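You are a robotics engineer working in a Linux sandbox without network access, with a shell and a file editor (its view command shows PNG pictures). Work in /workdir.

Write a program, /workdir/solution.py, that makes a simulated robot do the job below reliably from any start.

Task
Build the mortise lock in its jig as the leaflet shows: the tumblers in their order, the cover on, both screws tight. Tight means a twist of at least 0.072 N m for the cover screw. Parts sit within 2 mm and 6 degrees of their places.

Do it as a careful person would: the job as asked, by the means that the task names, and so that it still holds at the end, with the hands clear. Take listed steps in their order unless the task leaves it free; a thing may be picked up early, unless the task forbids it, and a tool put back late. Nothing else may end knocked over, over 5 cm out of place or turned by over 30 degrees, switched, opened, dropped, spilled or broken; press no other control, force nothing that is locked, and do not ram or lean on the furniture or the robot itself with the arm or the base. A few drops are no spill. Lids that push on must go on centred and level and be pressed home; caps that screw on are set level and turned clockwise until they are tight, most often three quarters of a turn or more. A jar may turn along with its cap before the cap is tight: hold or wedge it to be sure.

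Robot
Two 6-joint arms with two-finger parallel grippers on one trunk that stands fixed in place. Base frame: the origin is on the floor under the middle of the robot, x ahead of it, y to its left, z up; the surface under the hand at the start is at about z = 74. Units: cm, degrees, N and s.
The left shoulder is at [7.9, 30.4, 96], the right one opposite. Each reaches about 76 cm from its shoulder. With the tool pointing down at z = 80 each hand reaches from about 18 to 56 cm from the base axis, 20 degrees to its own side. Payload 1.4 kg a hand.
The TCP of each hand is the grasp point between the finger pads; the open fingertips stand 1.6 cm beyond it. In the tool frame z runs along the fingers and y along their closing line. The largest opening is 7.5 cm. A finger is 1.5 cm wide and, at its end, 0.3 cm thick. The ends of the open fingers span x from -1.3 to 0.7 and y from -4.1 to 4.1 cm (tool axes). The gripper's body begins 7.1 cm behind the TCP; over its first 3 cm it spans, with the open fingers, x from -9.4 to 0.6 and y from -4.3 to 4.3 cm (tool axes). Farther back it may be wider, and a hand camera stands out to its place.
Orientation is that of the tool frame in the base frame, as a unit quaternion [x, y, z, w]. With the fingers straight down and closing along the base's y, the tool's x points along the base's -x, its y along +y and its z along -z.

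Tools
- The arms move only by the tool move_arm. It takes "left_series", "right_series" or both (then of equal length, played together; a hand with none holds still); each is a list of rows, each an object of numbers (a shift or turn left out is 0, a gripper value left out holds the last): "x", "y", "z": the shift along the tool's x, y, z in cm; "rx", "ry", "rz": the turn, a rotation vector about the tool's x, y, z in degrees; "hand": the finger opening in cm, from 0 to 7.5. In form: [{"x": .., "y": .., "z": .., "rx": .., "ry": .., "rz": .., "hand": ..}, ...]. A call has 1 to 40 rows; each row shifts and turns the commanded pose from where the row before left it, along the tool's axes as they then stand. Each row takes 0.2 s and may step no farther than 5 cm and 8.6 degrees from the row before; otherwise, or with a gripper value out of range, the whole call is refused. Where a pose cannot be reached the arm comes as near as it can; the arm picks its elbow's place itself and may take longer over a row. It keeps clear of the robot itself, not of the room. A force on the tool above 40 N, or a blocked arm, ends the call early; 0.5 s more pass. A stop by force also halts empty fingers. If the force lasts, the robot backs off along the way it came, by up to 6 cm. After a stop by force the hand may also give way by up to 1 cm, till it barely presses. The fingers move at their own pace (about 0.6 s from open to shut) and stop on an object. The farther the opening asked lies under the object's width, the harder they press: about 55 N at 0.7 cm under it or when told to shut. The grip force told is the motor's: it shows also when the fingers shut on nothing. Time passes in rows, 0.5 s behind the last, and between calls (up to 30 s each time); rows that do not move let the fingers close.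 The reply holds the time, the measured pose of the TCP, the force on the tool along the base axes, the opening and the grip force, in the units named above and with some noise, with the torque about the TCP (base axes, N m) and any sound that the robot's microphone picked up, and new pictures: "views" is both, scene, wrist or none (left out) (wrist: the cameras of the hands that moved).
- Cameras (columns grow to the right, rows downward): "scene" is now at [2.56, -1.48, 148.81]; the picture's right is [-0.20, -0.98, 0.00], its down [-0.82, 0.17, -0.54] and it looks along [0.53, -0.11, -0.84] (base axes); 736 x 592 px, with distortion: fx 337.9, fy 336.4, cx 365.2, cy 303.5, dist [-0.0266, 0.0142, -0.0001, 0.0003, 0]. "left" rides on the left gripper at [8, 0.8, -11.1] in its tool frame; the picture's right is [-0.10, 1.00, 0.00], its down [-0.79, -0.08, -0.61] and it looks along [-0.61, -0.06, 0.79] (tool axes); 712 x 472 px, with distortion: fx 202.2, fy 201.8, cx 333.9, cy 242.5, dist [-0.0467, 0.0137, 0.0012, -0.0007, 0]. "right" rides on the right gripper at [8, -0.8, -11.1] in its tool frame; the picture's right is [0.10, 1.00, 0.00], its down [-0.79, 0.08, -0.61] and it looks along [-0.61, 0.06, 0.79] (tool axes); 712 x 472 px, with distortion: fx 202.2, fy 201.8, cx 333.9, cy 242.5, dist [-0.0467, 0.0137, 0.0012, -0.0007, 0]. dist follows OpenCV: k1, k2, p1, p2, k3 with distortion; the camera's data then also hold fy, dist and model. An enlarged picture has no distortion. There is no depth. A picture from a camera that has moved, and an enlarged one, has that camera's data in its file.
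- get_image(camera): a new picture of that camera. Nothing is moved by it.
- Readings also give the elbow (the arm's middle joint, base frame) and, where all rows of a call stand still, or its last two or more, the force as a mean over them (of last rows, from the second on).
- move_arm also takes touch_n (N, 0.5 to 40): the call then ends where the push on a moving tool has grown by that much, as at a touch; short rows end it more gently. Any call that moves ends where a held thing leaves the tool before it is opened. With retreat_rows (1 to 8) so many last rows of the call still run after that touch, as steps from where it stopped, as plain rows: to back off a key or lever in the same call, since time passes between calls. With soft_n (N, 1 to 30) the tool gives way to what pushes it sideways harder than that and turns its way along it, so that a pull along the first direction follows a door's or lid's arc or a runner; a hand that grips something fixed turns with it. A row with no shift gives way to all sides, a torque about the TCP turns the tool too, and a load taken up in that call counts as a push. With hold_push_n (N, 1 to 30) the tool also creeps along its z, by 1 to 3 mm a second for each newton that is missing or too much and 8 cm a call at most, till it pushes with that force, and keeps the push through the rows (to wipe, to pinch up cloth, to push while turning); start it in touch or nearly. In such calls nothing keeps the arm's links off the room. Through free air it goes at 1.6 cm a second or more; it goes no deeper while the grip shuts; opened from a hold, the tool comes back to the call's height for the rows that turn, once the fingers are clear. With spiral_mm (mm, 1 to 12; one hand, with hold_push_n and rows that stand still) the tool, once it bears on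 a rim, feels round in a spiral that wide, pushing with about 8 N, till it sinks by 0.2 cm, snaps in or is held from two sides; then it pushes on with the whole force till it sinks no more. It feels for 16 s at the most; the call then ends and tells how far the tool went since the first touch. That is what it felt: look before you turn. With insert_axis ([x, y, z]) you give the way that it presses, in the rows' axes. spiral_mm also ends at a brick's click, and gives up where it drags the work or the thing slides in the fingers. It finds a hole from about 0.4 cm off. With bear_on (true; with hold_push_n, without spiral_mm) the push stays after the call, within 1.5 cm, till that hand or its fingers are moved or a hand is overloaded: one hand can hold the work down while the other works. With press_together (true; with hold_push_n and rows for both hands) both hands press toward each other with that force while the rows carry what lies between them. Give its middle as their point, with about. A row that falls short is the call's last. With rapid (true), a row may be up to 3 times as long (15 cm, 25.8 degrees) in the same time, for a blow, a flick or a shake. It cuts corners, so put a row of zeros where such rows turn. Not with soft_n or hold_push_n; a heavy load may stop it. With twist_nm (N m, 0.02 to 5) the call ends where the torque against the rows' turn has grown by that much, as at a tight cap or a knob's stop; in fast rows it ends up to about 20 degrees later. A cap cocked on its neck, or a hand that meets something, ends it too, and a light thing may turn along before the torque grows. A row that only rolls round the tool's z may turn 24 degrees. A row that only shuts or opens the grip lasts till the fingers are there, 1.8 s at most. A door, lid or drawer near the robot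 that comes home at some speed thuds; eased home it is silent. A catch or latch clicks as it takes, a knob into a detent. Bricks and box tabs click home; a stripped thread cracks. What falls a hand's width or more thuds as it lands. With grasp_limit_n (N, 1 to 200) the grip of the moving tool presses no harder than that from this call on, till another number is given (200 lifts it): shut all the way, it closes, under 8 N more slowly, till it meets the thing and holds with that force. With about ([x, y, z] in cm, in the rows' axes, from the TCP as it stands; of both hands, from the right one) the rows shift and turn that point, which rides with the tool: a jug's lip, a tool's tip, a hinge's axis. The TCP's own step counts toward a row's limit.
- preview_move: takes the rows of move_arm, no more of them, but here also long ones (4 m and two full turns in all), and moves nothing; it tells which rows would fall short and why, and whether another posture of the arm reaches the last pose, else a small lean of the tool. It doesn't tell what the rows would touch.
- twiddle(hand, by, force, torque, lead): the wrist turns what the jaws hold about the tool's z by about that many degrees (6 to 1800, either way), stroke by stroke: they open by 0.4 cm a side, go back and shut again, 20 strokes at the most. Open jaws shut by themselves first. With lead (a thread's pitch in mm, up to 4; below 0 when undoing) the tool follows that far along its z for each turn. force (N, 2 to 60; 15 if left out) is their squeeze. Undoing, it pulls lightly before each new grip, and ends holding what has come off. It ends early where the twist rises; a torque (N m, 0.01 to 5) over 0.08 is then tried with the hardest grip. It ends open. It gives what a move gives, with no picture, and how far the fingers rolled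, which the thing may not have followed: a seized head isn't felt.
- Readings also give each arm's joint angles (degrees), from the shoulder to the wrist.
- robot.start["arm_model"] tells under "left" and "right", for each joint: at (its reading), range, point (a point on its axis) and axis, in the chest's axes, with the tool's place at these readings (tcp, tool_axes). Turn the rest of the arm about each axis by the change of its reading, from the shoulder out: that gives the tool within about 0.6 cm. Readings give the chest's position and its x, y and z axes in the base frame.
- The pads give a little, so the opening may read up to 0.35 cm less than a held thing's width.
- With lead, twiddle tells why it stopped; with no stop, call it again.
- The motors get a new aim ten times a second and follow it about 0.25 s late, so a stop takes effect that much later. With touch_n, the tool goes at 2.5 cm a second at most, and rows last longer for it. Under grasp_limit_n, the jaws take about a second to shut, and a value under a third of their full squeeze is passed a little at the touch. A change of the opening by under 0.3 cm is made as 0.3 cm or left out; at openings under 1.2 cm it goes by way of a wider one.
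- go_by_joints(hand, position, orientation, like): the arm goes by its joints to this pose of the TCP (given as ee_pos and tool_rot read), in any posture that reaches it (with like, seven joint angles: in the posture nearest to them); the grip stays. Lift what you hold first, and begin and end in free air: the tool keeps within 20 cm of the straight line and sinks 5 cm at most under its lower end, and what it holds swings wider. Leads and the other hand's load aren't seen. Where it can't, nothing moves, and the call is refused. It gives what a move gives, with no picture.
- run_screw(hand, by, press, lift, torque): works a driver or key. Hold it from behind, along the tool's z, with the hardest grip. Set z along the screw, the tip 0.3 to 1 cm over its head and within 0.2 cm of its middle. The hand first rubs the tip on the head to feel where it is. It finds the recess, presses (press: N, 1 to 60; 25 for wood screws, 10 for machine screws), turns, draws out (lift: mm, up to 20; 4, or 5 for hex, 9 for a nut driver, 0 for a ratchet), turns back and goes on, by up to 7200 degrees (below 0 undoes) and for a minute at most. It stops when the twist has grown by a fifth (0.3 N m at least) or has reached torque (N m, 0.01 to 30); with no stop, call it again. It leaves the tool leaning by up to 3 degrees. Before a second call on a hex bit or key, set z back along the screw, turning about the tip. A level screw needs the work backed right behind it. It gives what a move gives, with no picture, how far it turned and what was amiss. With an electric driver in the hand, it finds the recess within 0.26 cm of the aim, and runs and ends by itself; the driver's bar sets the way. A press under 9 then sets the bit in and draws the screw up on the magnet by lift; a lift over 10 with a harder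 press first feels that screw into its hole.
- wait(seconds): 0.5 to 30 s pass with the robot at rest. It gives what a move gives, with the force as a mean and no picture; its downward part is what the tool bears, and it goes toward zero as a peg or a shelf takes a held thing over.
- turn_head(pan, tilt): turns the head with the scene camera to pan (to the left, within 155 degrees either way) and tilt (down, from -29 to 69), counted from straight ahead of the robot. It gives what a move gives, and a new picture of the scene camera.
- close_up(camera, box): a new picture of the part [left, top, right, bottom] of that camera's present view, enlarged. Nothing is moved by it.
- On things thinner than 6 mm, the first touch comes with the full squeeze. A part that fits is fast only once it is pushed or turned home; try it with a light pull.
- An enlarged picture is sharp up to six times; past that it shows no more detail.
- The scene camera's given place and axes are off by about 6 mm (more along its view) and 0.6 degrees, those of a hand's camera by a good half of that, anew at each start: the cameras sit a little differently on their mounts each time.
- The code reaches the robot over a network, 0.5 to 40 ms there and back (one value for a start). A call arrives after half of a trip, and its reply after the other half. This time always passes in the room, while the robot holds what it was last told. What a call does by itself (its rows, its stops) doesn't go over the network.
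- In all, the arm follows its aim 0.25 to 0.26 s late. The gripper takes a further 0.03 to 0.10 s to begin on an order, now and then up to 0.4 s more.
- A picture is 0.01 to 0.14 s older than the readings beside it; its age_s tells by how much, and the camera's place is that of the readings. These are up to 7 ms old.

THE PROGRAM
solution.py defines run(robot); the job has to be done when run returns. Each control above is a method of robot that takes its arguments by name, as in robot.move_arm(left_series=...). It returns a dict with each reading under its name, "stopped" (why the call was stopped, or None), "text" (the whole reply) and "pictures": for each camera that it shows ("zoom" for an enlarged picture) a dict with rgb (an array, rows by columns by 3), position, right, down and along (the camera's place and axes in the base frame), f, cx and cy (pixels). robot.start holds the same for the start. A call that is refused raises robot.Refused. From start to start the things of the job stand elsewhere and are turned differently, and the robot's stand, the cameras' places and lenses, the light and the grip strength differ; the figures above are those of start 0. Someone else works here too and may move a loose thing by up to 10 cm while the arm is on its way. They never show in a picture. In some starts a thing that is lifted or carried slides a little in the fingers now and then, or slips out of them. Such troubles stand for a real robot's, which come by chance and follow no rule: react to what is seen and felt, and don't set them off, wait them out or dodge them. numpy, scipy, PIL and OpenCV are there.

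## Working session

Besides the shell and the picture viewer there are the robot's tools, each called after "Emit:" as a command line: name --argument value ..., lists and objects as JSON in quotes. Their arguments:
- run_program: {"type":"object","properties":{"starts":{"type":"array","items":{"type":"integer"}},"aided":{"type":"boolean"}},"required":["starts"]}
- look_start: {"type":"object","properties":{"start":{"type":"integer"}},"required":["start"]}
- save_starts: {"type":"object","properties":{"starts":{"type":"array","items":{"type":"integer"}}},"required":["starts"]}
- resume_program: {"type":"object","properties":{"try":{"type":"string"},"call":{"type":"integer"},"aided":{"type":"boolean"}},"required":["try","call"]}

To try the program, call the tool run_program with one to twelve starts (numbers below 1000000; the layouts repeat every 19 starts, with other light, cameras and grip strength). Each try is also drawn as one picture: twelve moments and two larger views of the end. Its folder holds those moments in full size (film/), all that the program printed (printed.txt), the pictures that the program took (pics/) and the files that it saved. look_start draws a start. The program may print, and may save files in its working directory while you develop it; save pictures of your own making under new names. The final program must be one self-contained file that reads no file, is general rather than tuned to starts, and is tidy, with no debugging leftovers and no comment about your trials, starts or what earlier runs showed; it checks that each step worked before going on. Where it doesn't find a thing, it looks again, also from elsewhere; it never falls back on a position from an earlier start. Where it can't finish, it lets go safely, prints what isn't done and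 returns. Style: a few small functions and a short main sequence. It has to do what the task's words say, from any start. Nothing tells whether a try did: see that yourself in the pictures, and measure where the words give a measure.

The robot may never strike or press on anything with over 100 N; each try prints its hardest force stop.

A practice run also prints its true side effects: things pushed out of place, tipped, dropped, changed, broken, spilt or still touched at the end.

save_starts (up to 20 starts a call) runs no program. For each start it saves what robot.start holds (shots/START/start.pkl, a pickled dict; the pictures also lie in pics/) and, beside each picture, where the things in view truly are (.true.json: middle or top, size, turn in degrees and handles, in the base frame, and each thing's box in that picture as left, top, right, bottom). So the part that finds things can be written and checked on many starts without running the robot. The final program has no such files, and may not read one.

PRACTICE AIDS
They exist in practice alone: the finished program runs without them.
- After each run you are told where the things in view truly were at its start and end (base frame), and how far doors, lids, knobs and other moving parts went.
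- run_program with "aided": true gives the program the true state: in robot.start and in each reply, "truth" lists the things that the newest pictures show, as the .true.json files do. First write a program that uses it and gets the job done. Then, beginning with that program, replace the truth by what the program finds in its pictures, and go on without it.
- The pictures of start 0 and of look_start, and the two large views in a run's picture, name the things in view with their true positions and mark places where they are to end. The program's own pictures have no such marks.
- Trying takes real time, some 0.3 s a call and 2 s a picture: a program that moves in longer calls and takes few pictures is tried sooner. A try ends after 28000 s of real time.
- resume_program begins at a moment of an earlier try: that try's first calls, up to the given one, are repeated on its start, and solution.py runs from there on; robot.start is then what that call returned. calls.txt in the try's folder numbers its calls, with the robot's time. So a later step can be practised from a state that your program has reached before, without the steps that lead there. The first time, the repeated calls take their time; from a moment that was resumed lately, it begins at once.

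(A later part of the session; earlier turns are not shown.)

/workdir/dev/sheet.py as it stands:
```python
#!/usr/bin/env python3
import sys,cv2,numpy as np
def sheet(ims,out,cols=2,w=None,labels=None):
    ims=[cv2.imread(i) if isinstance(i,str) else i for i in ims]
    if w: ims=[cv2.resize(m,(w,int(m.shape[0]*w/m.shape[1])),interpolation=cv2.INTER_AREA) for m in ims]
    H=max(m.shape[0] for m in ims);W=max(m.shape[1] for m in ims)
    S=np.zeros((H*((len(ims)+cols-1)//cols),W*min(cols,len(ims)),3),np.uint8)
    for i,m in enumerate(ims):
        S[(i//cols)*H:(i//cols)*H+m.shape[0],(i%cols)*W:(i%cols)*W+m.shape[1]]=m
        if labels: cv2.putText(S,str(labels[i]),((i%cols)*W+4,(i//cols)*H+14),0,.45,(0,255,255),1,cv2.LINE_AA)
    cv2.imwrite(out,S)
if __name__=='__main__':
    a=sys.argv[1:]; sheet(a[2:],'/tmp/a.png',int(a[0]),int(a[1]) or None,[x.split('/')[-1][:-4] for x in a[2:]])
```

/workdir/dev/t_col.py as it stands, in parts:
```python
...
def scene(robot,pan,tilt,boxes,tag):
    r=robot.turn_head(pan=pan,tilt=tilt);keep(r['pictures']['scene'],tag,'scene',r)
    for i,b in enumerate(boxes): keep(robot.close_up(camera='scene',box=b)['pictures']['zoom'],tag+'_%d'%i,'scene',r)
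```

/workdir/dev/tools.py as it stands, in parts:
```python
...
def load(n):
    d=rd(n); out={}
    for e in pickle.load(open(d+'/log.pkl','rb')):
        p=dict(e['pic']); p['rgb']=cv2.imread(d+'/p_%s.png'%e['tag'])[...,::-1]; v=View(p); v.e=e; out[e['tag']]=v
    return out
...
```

View /tmp/b.png

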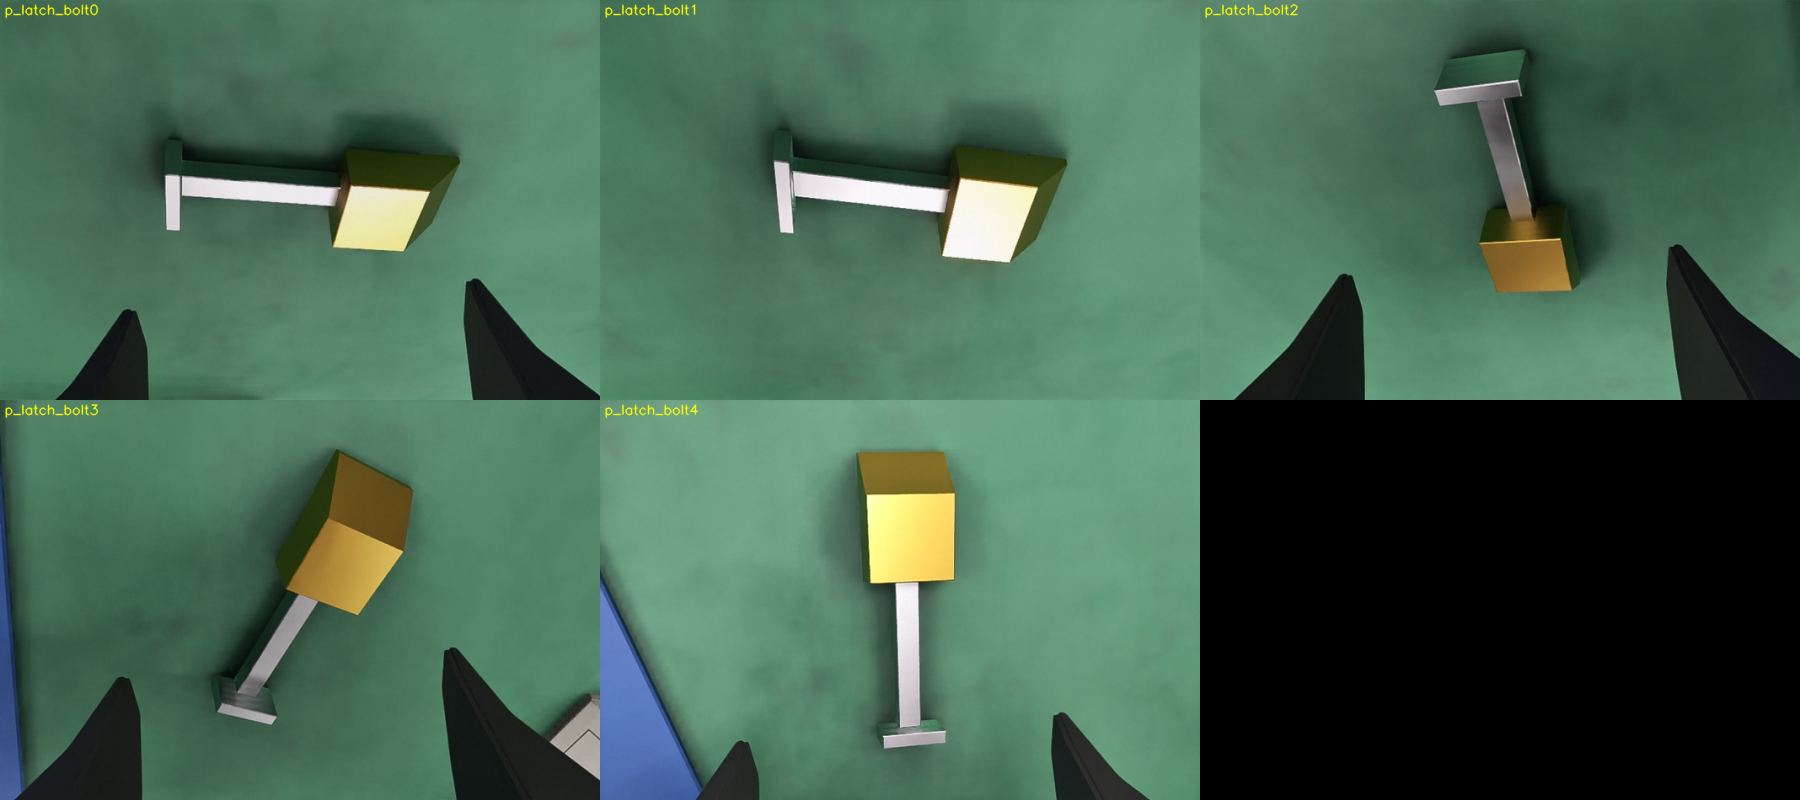

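View /tmp/a.png

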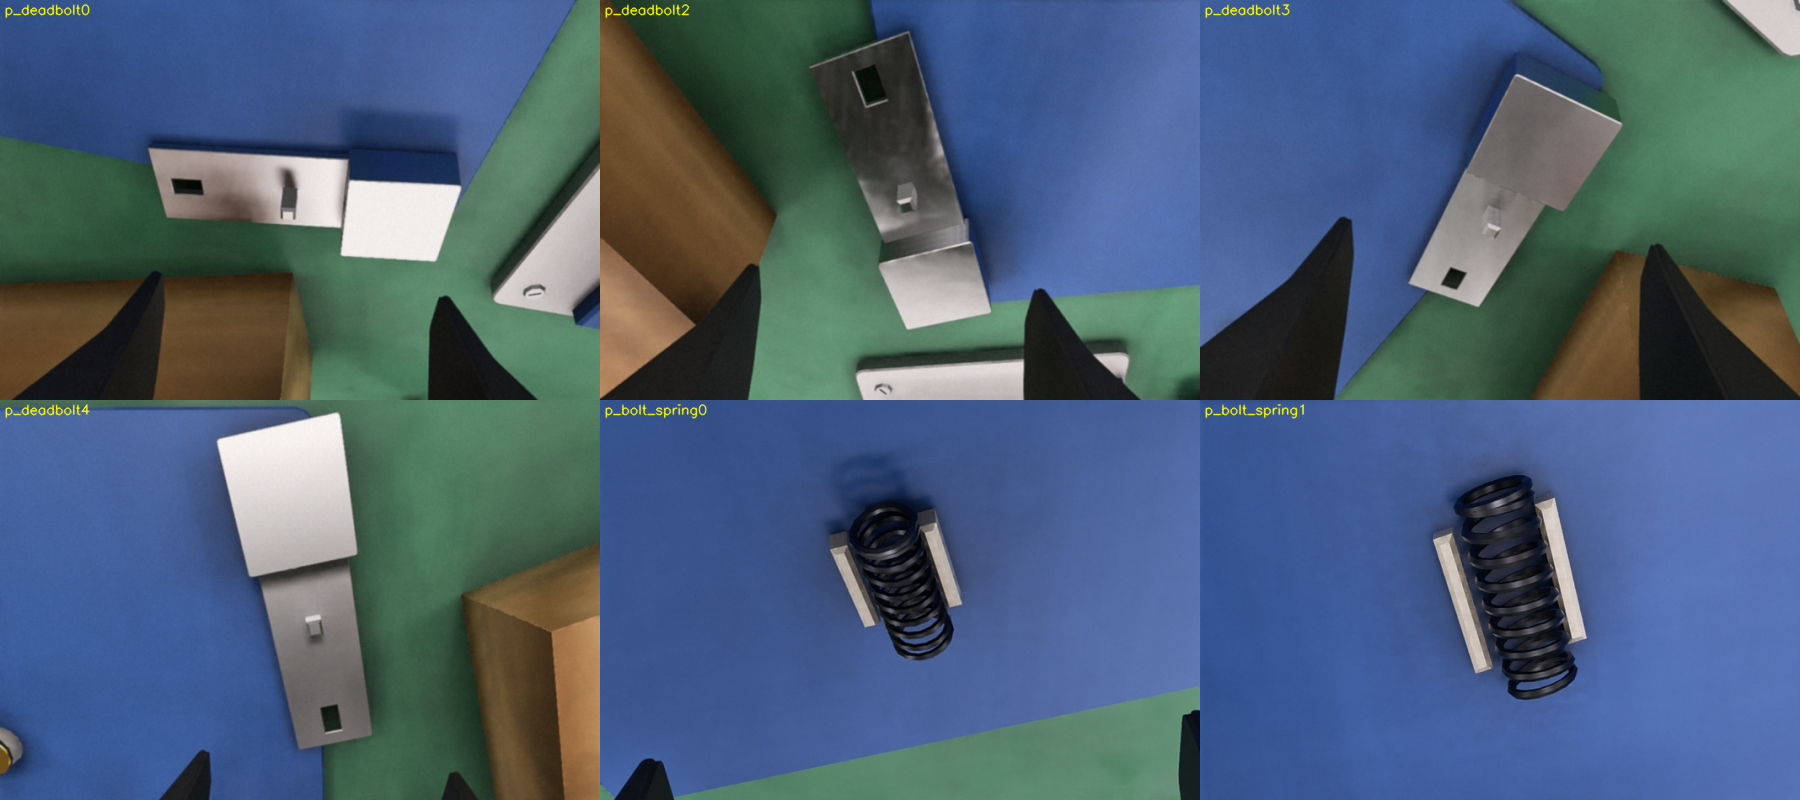

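```bash
cd /workdir/runs/010_start7; python3 ../../dev/sheet.py 4 480 p_spindle_follower[0-5].png p_return_rocker[0-4].png p_throw_cam[0-4].png; cp /tmp/a.png /tmp/b.png; python3 ../../dev/sheet.py 4 480 p_clutch_motor[0-5].png p_bolt_switch[0-4].png p_cover_screw[0-4].png
```

```text
(no output)
```

View /tmp/b.png

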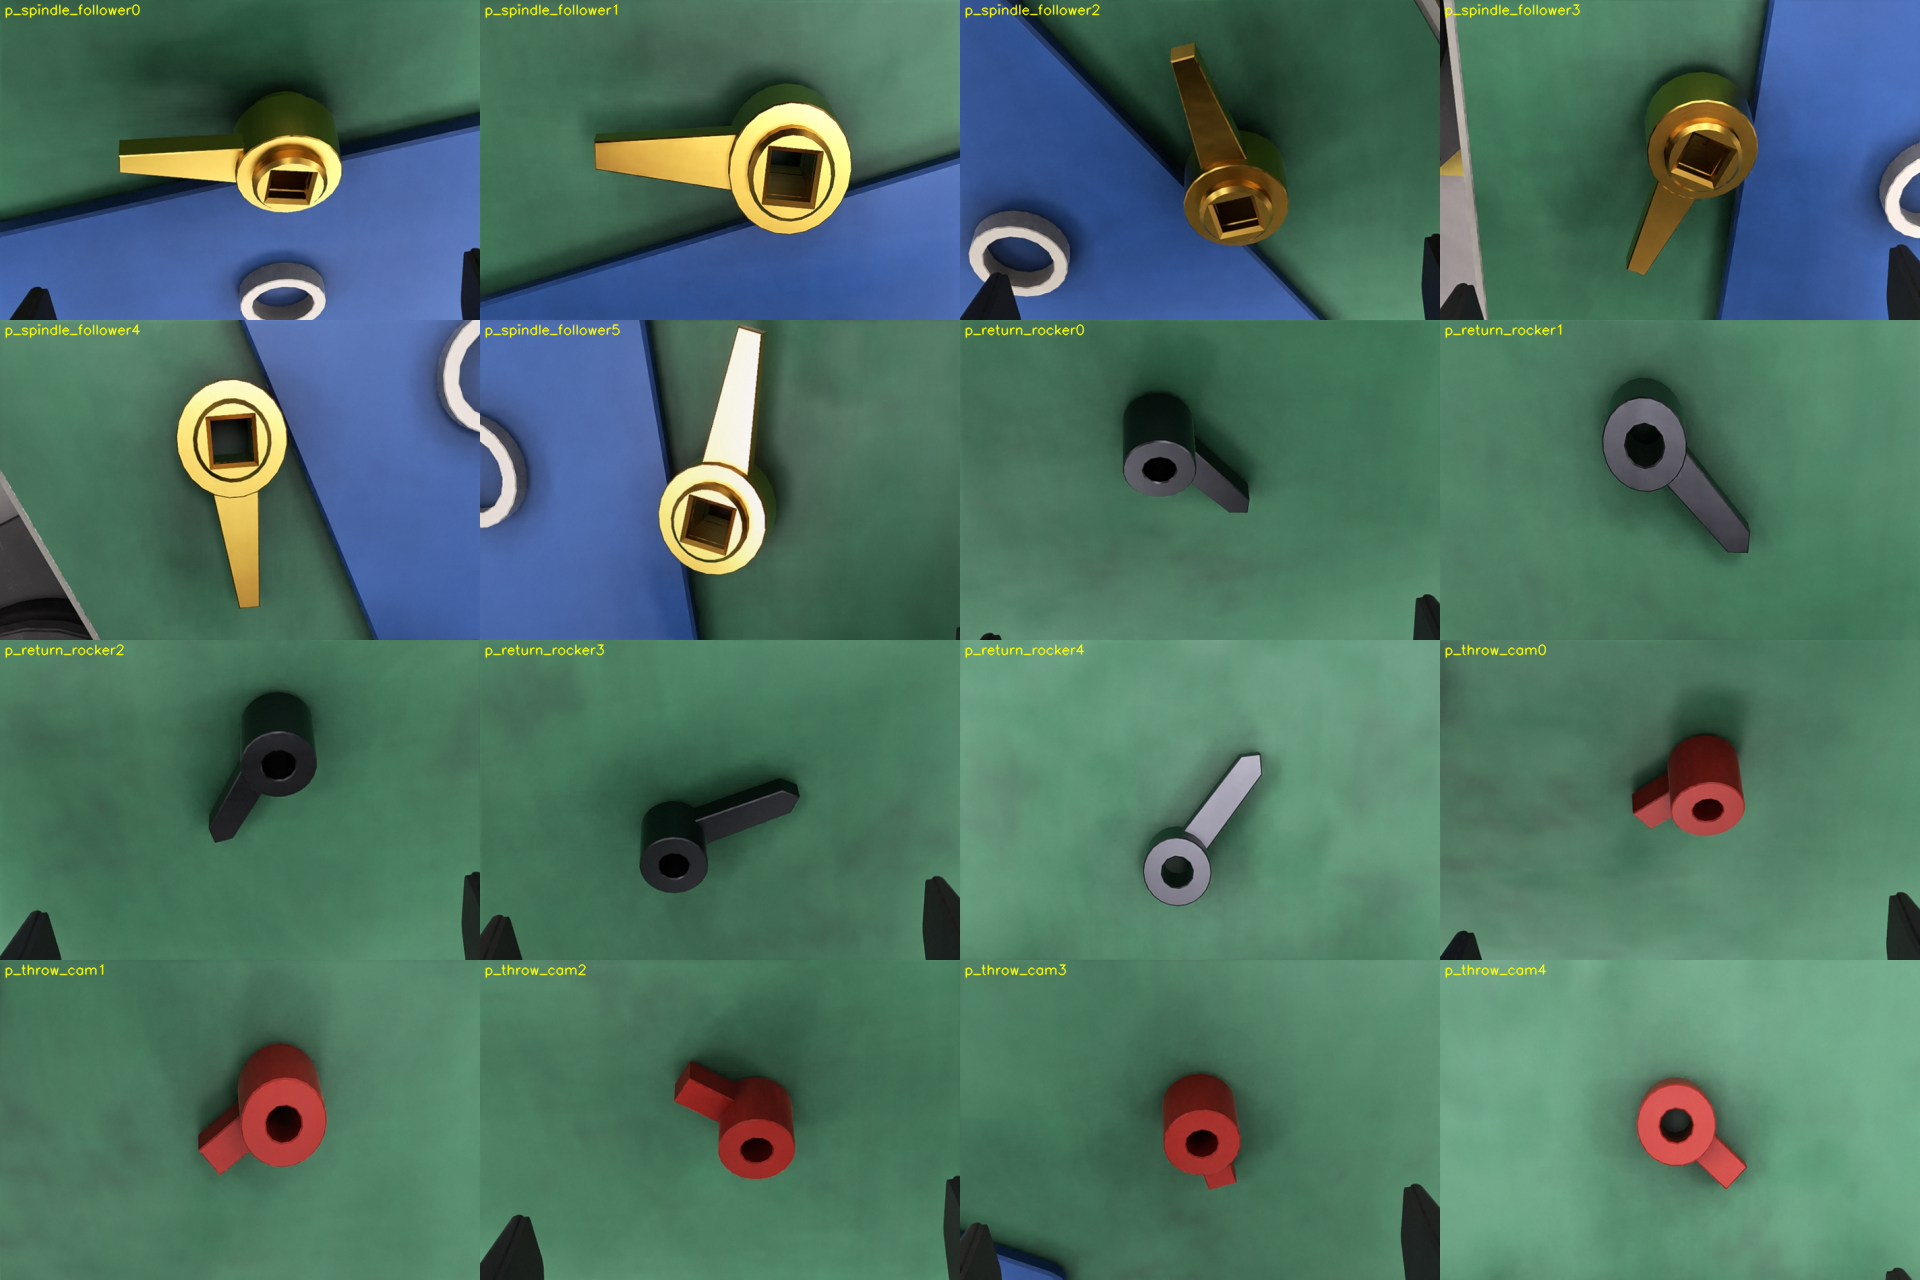

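View /tmp/a.png

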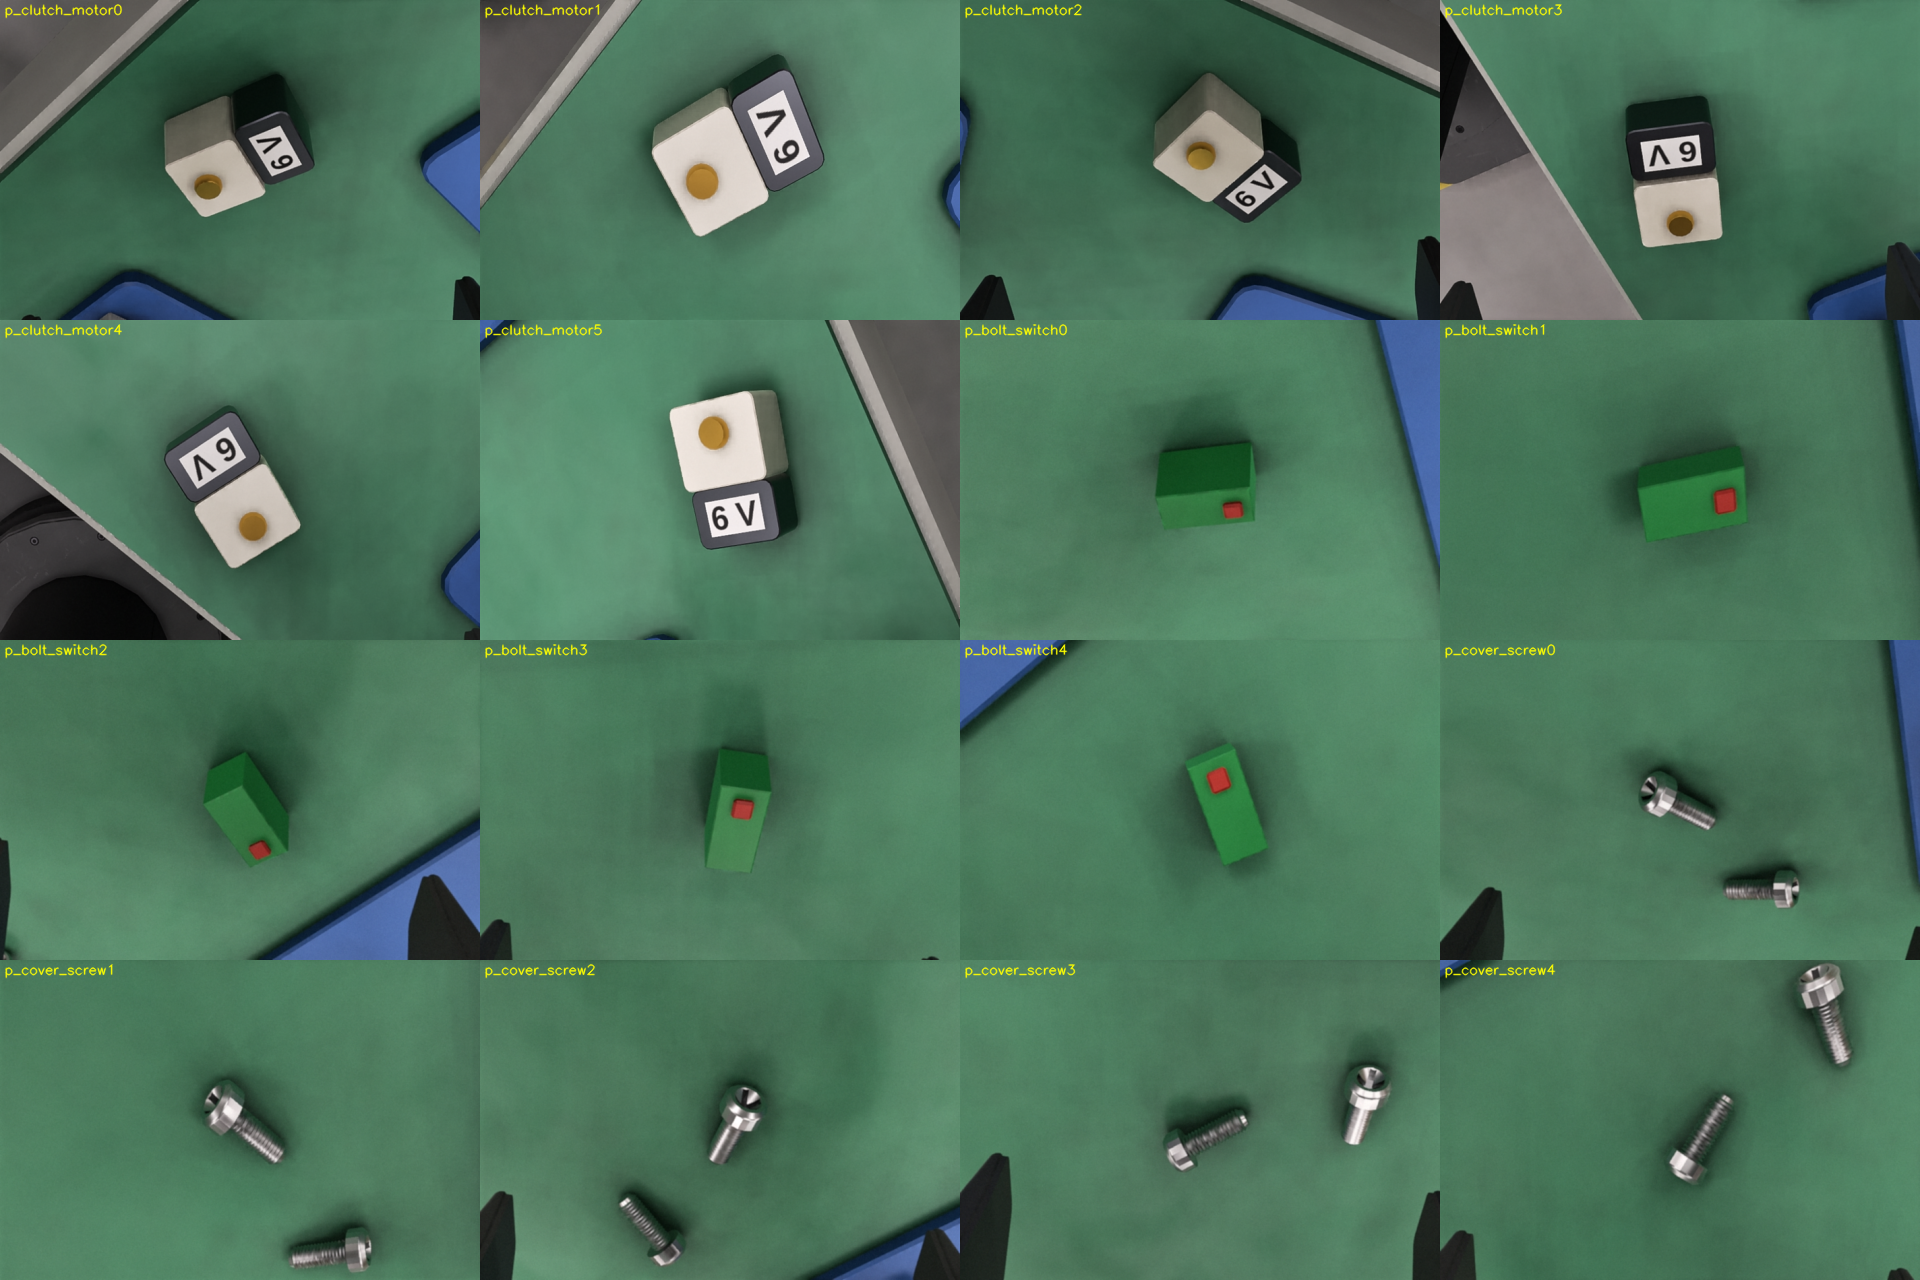

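```bash
cd /workdir/runs/010_start7; python3 ../../dev/sheet.py 4 480 p_brass_tumbler[0-4].png p_black_tumbler[0,1,4].png p_steel_tumbler[0,1,4].png p_mortise_cover[0-4].png; cp /tmp/a.png /tmp/b.png; cd ../004_start0; python3 ../../dev/sheet.py 2 736 z_l[1-4].png
```

```text
(no output)
```

View /tmp/b.png

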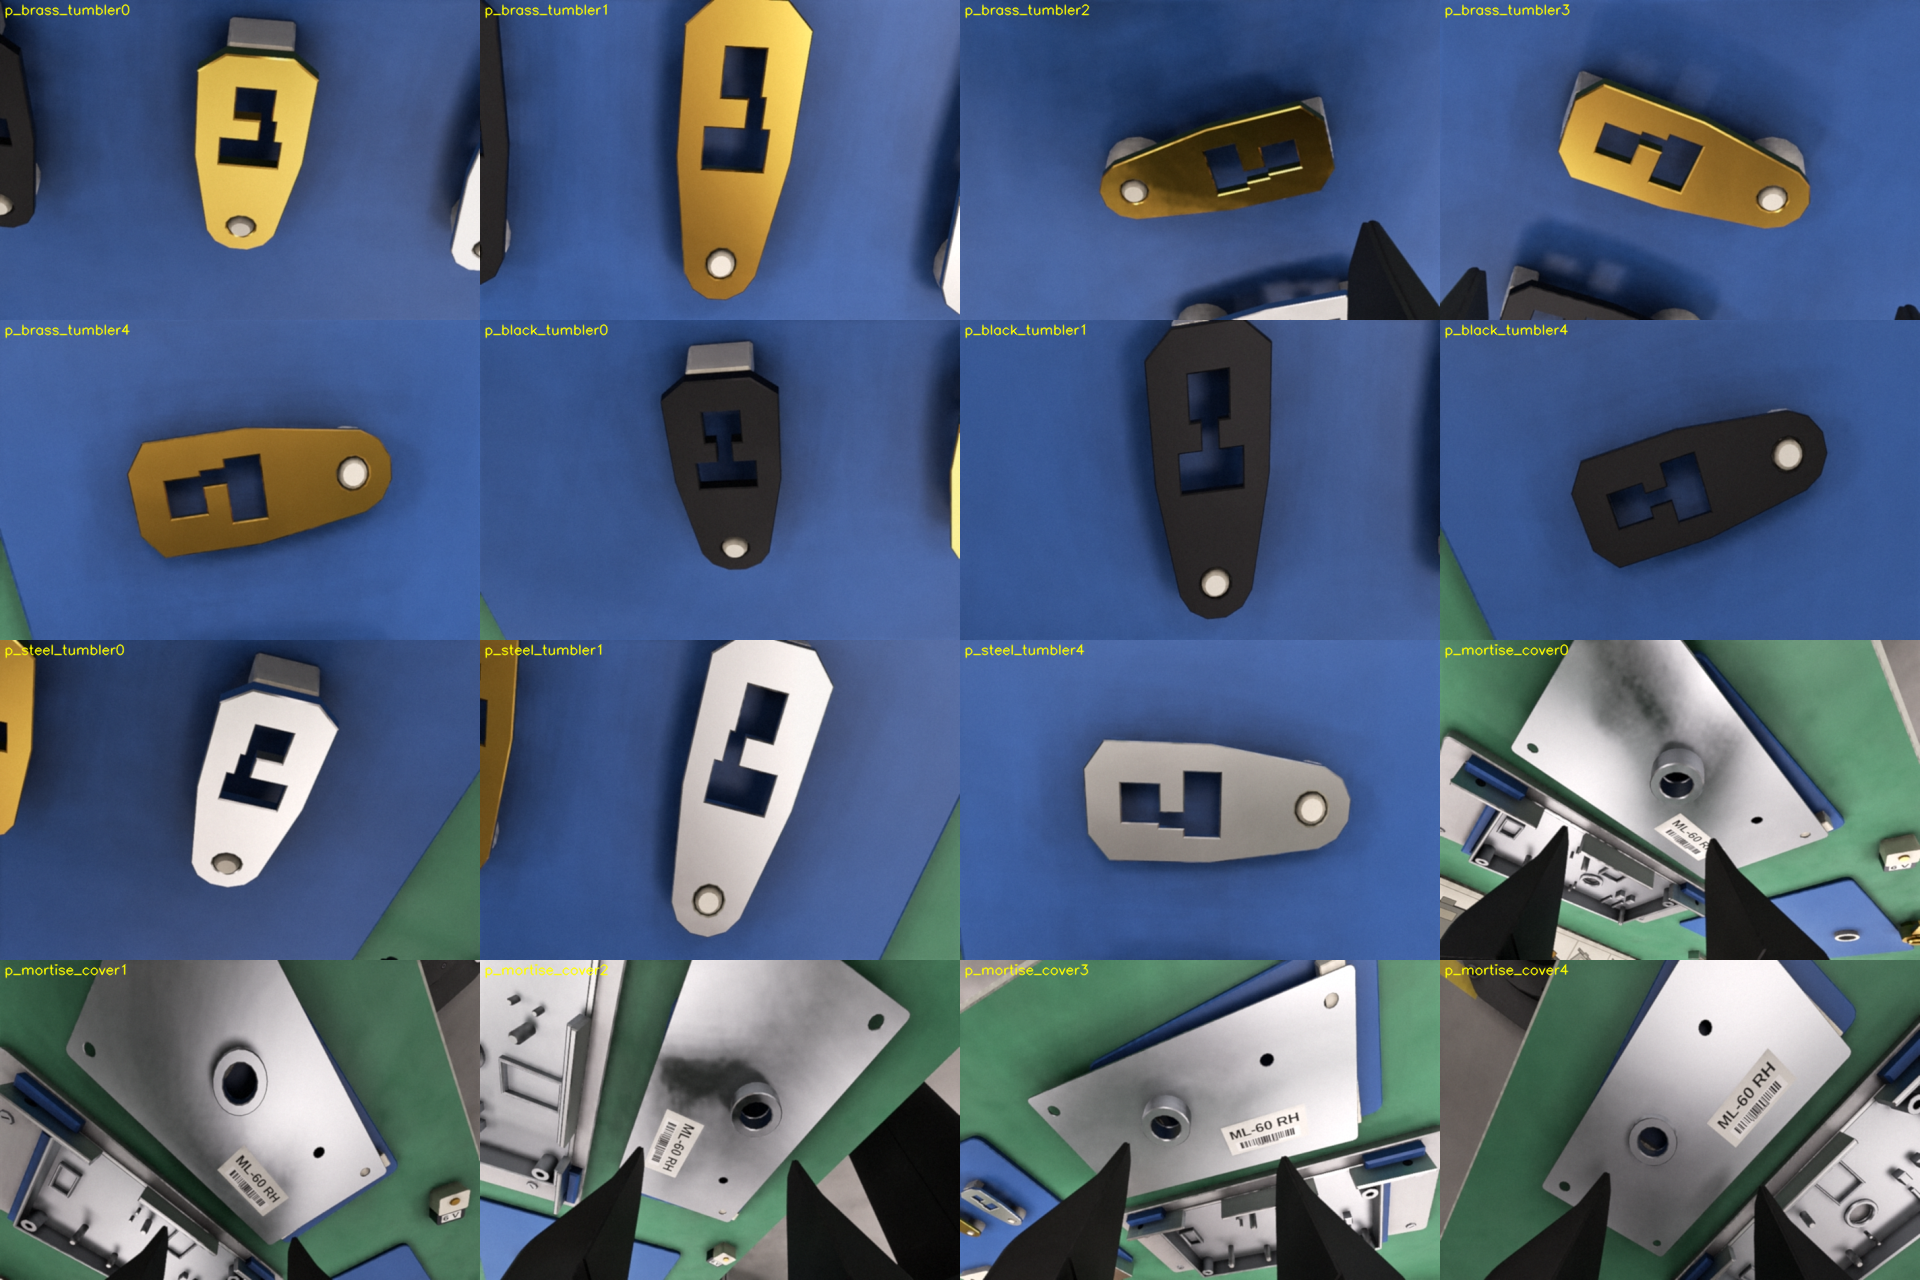

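View /tmp/a.png

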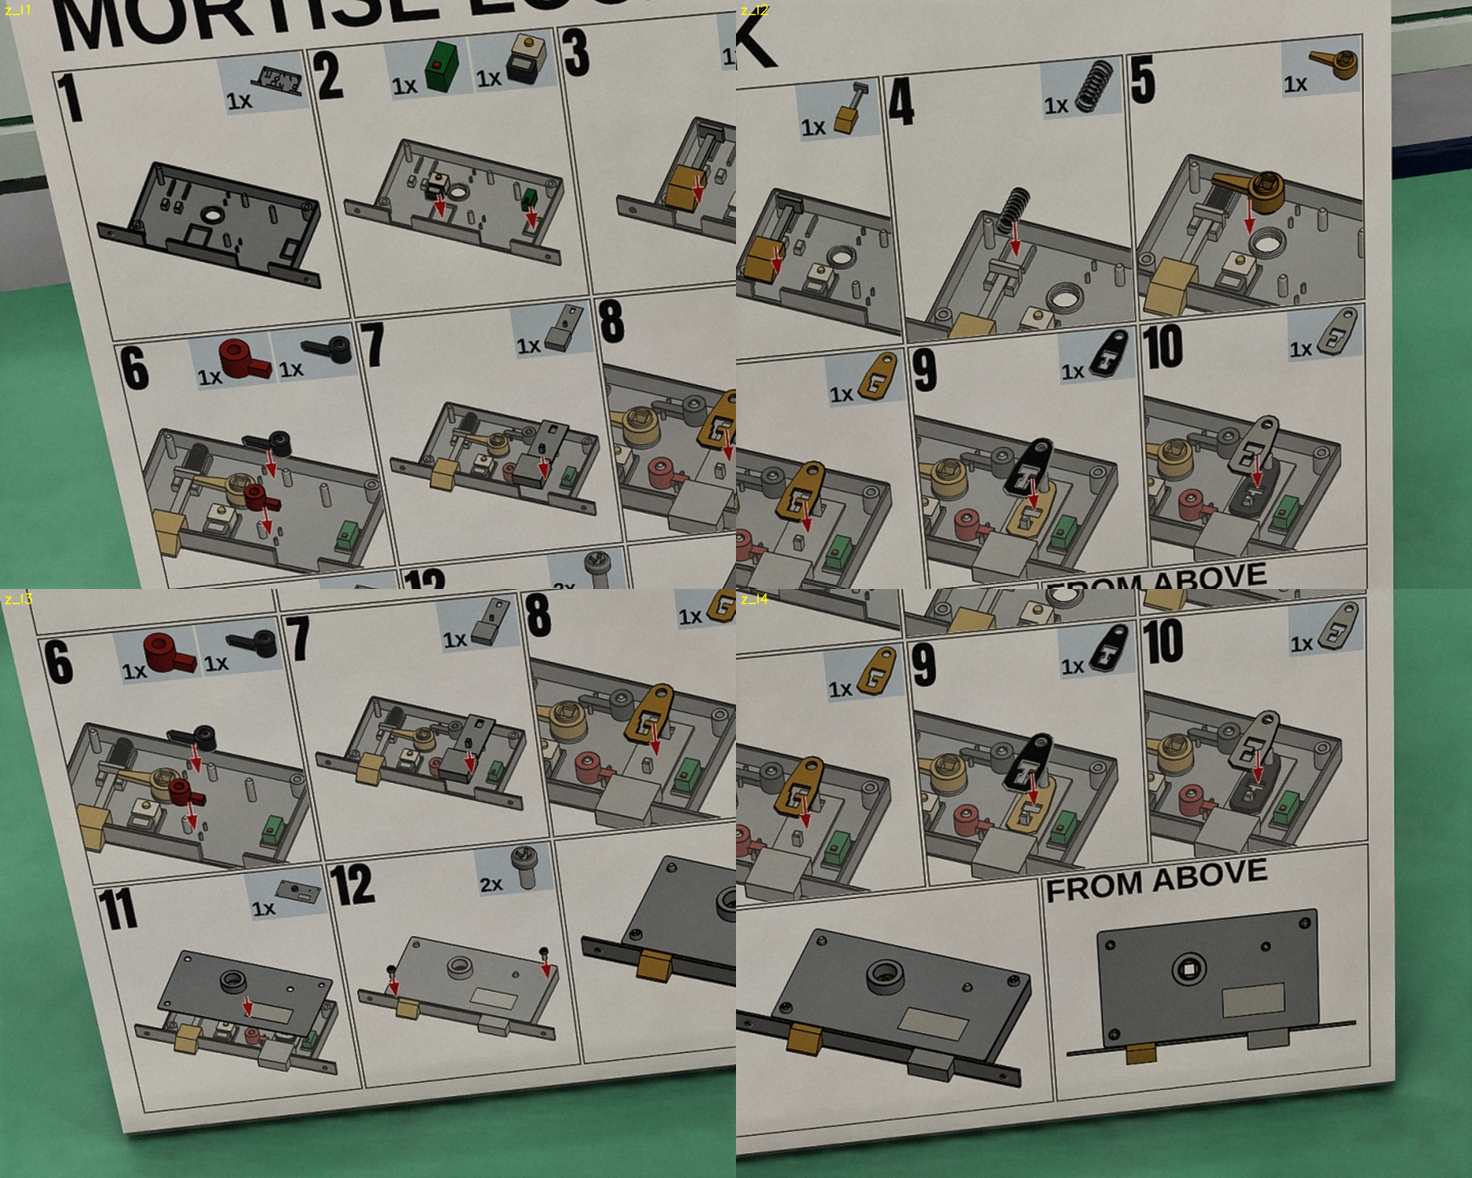

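```bash
cd /workdir/dev; cat > /tmp/l.py <<'E'
import sys; sys.path.insert(0,'/workdir/dev')
from tools import *
ims=[]
for s in range(19):
    f=glob.glob('/workdir/shots/%d/pics/*scene.png'%s)[0]
    T=json.load(open(f[:-4]+'.true.json'))['things']
    if s==0: print([t['name'] for t in T])
    im=cv2.imread(f); t=[t for t in T if 'leaf' in t['name'] or 'instr' in t['name']]
    if t: b=t[0]['box']
    else: b=[230,150,430,300]
    ims.append(cv2.resize(im[b[1]:b[3],b[0]:b[2]],(384,288),interpolation=cv2.INTER_CUBIC))
sheet(ims,'/tmp/a.png',5)
E
python3 /tmp/l.py
```

```text
['latch bolt', 'bolt spring', 'spindle follower', 'return rocker', 'throw cam', 'clutch motor', 'deadbolt', 'brass tumbler', 'black tumbler', 'steel tumbler', 'bolt switch', 'mortise cover', 'cover screw', 'cover screw', 'bolt parts board', 'electric cross screwdriver']
```

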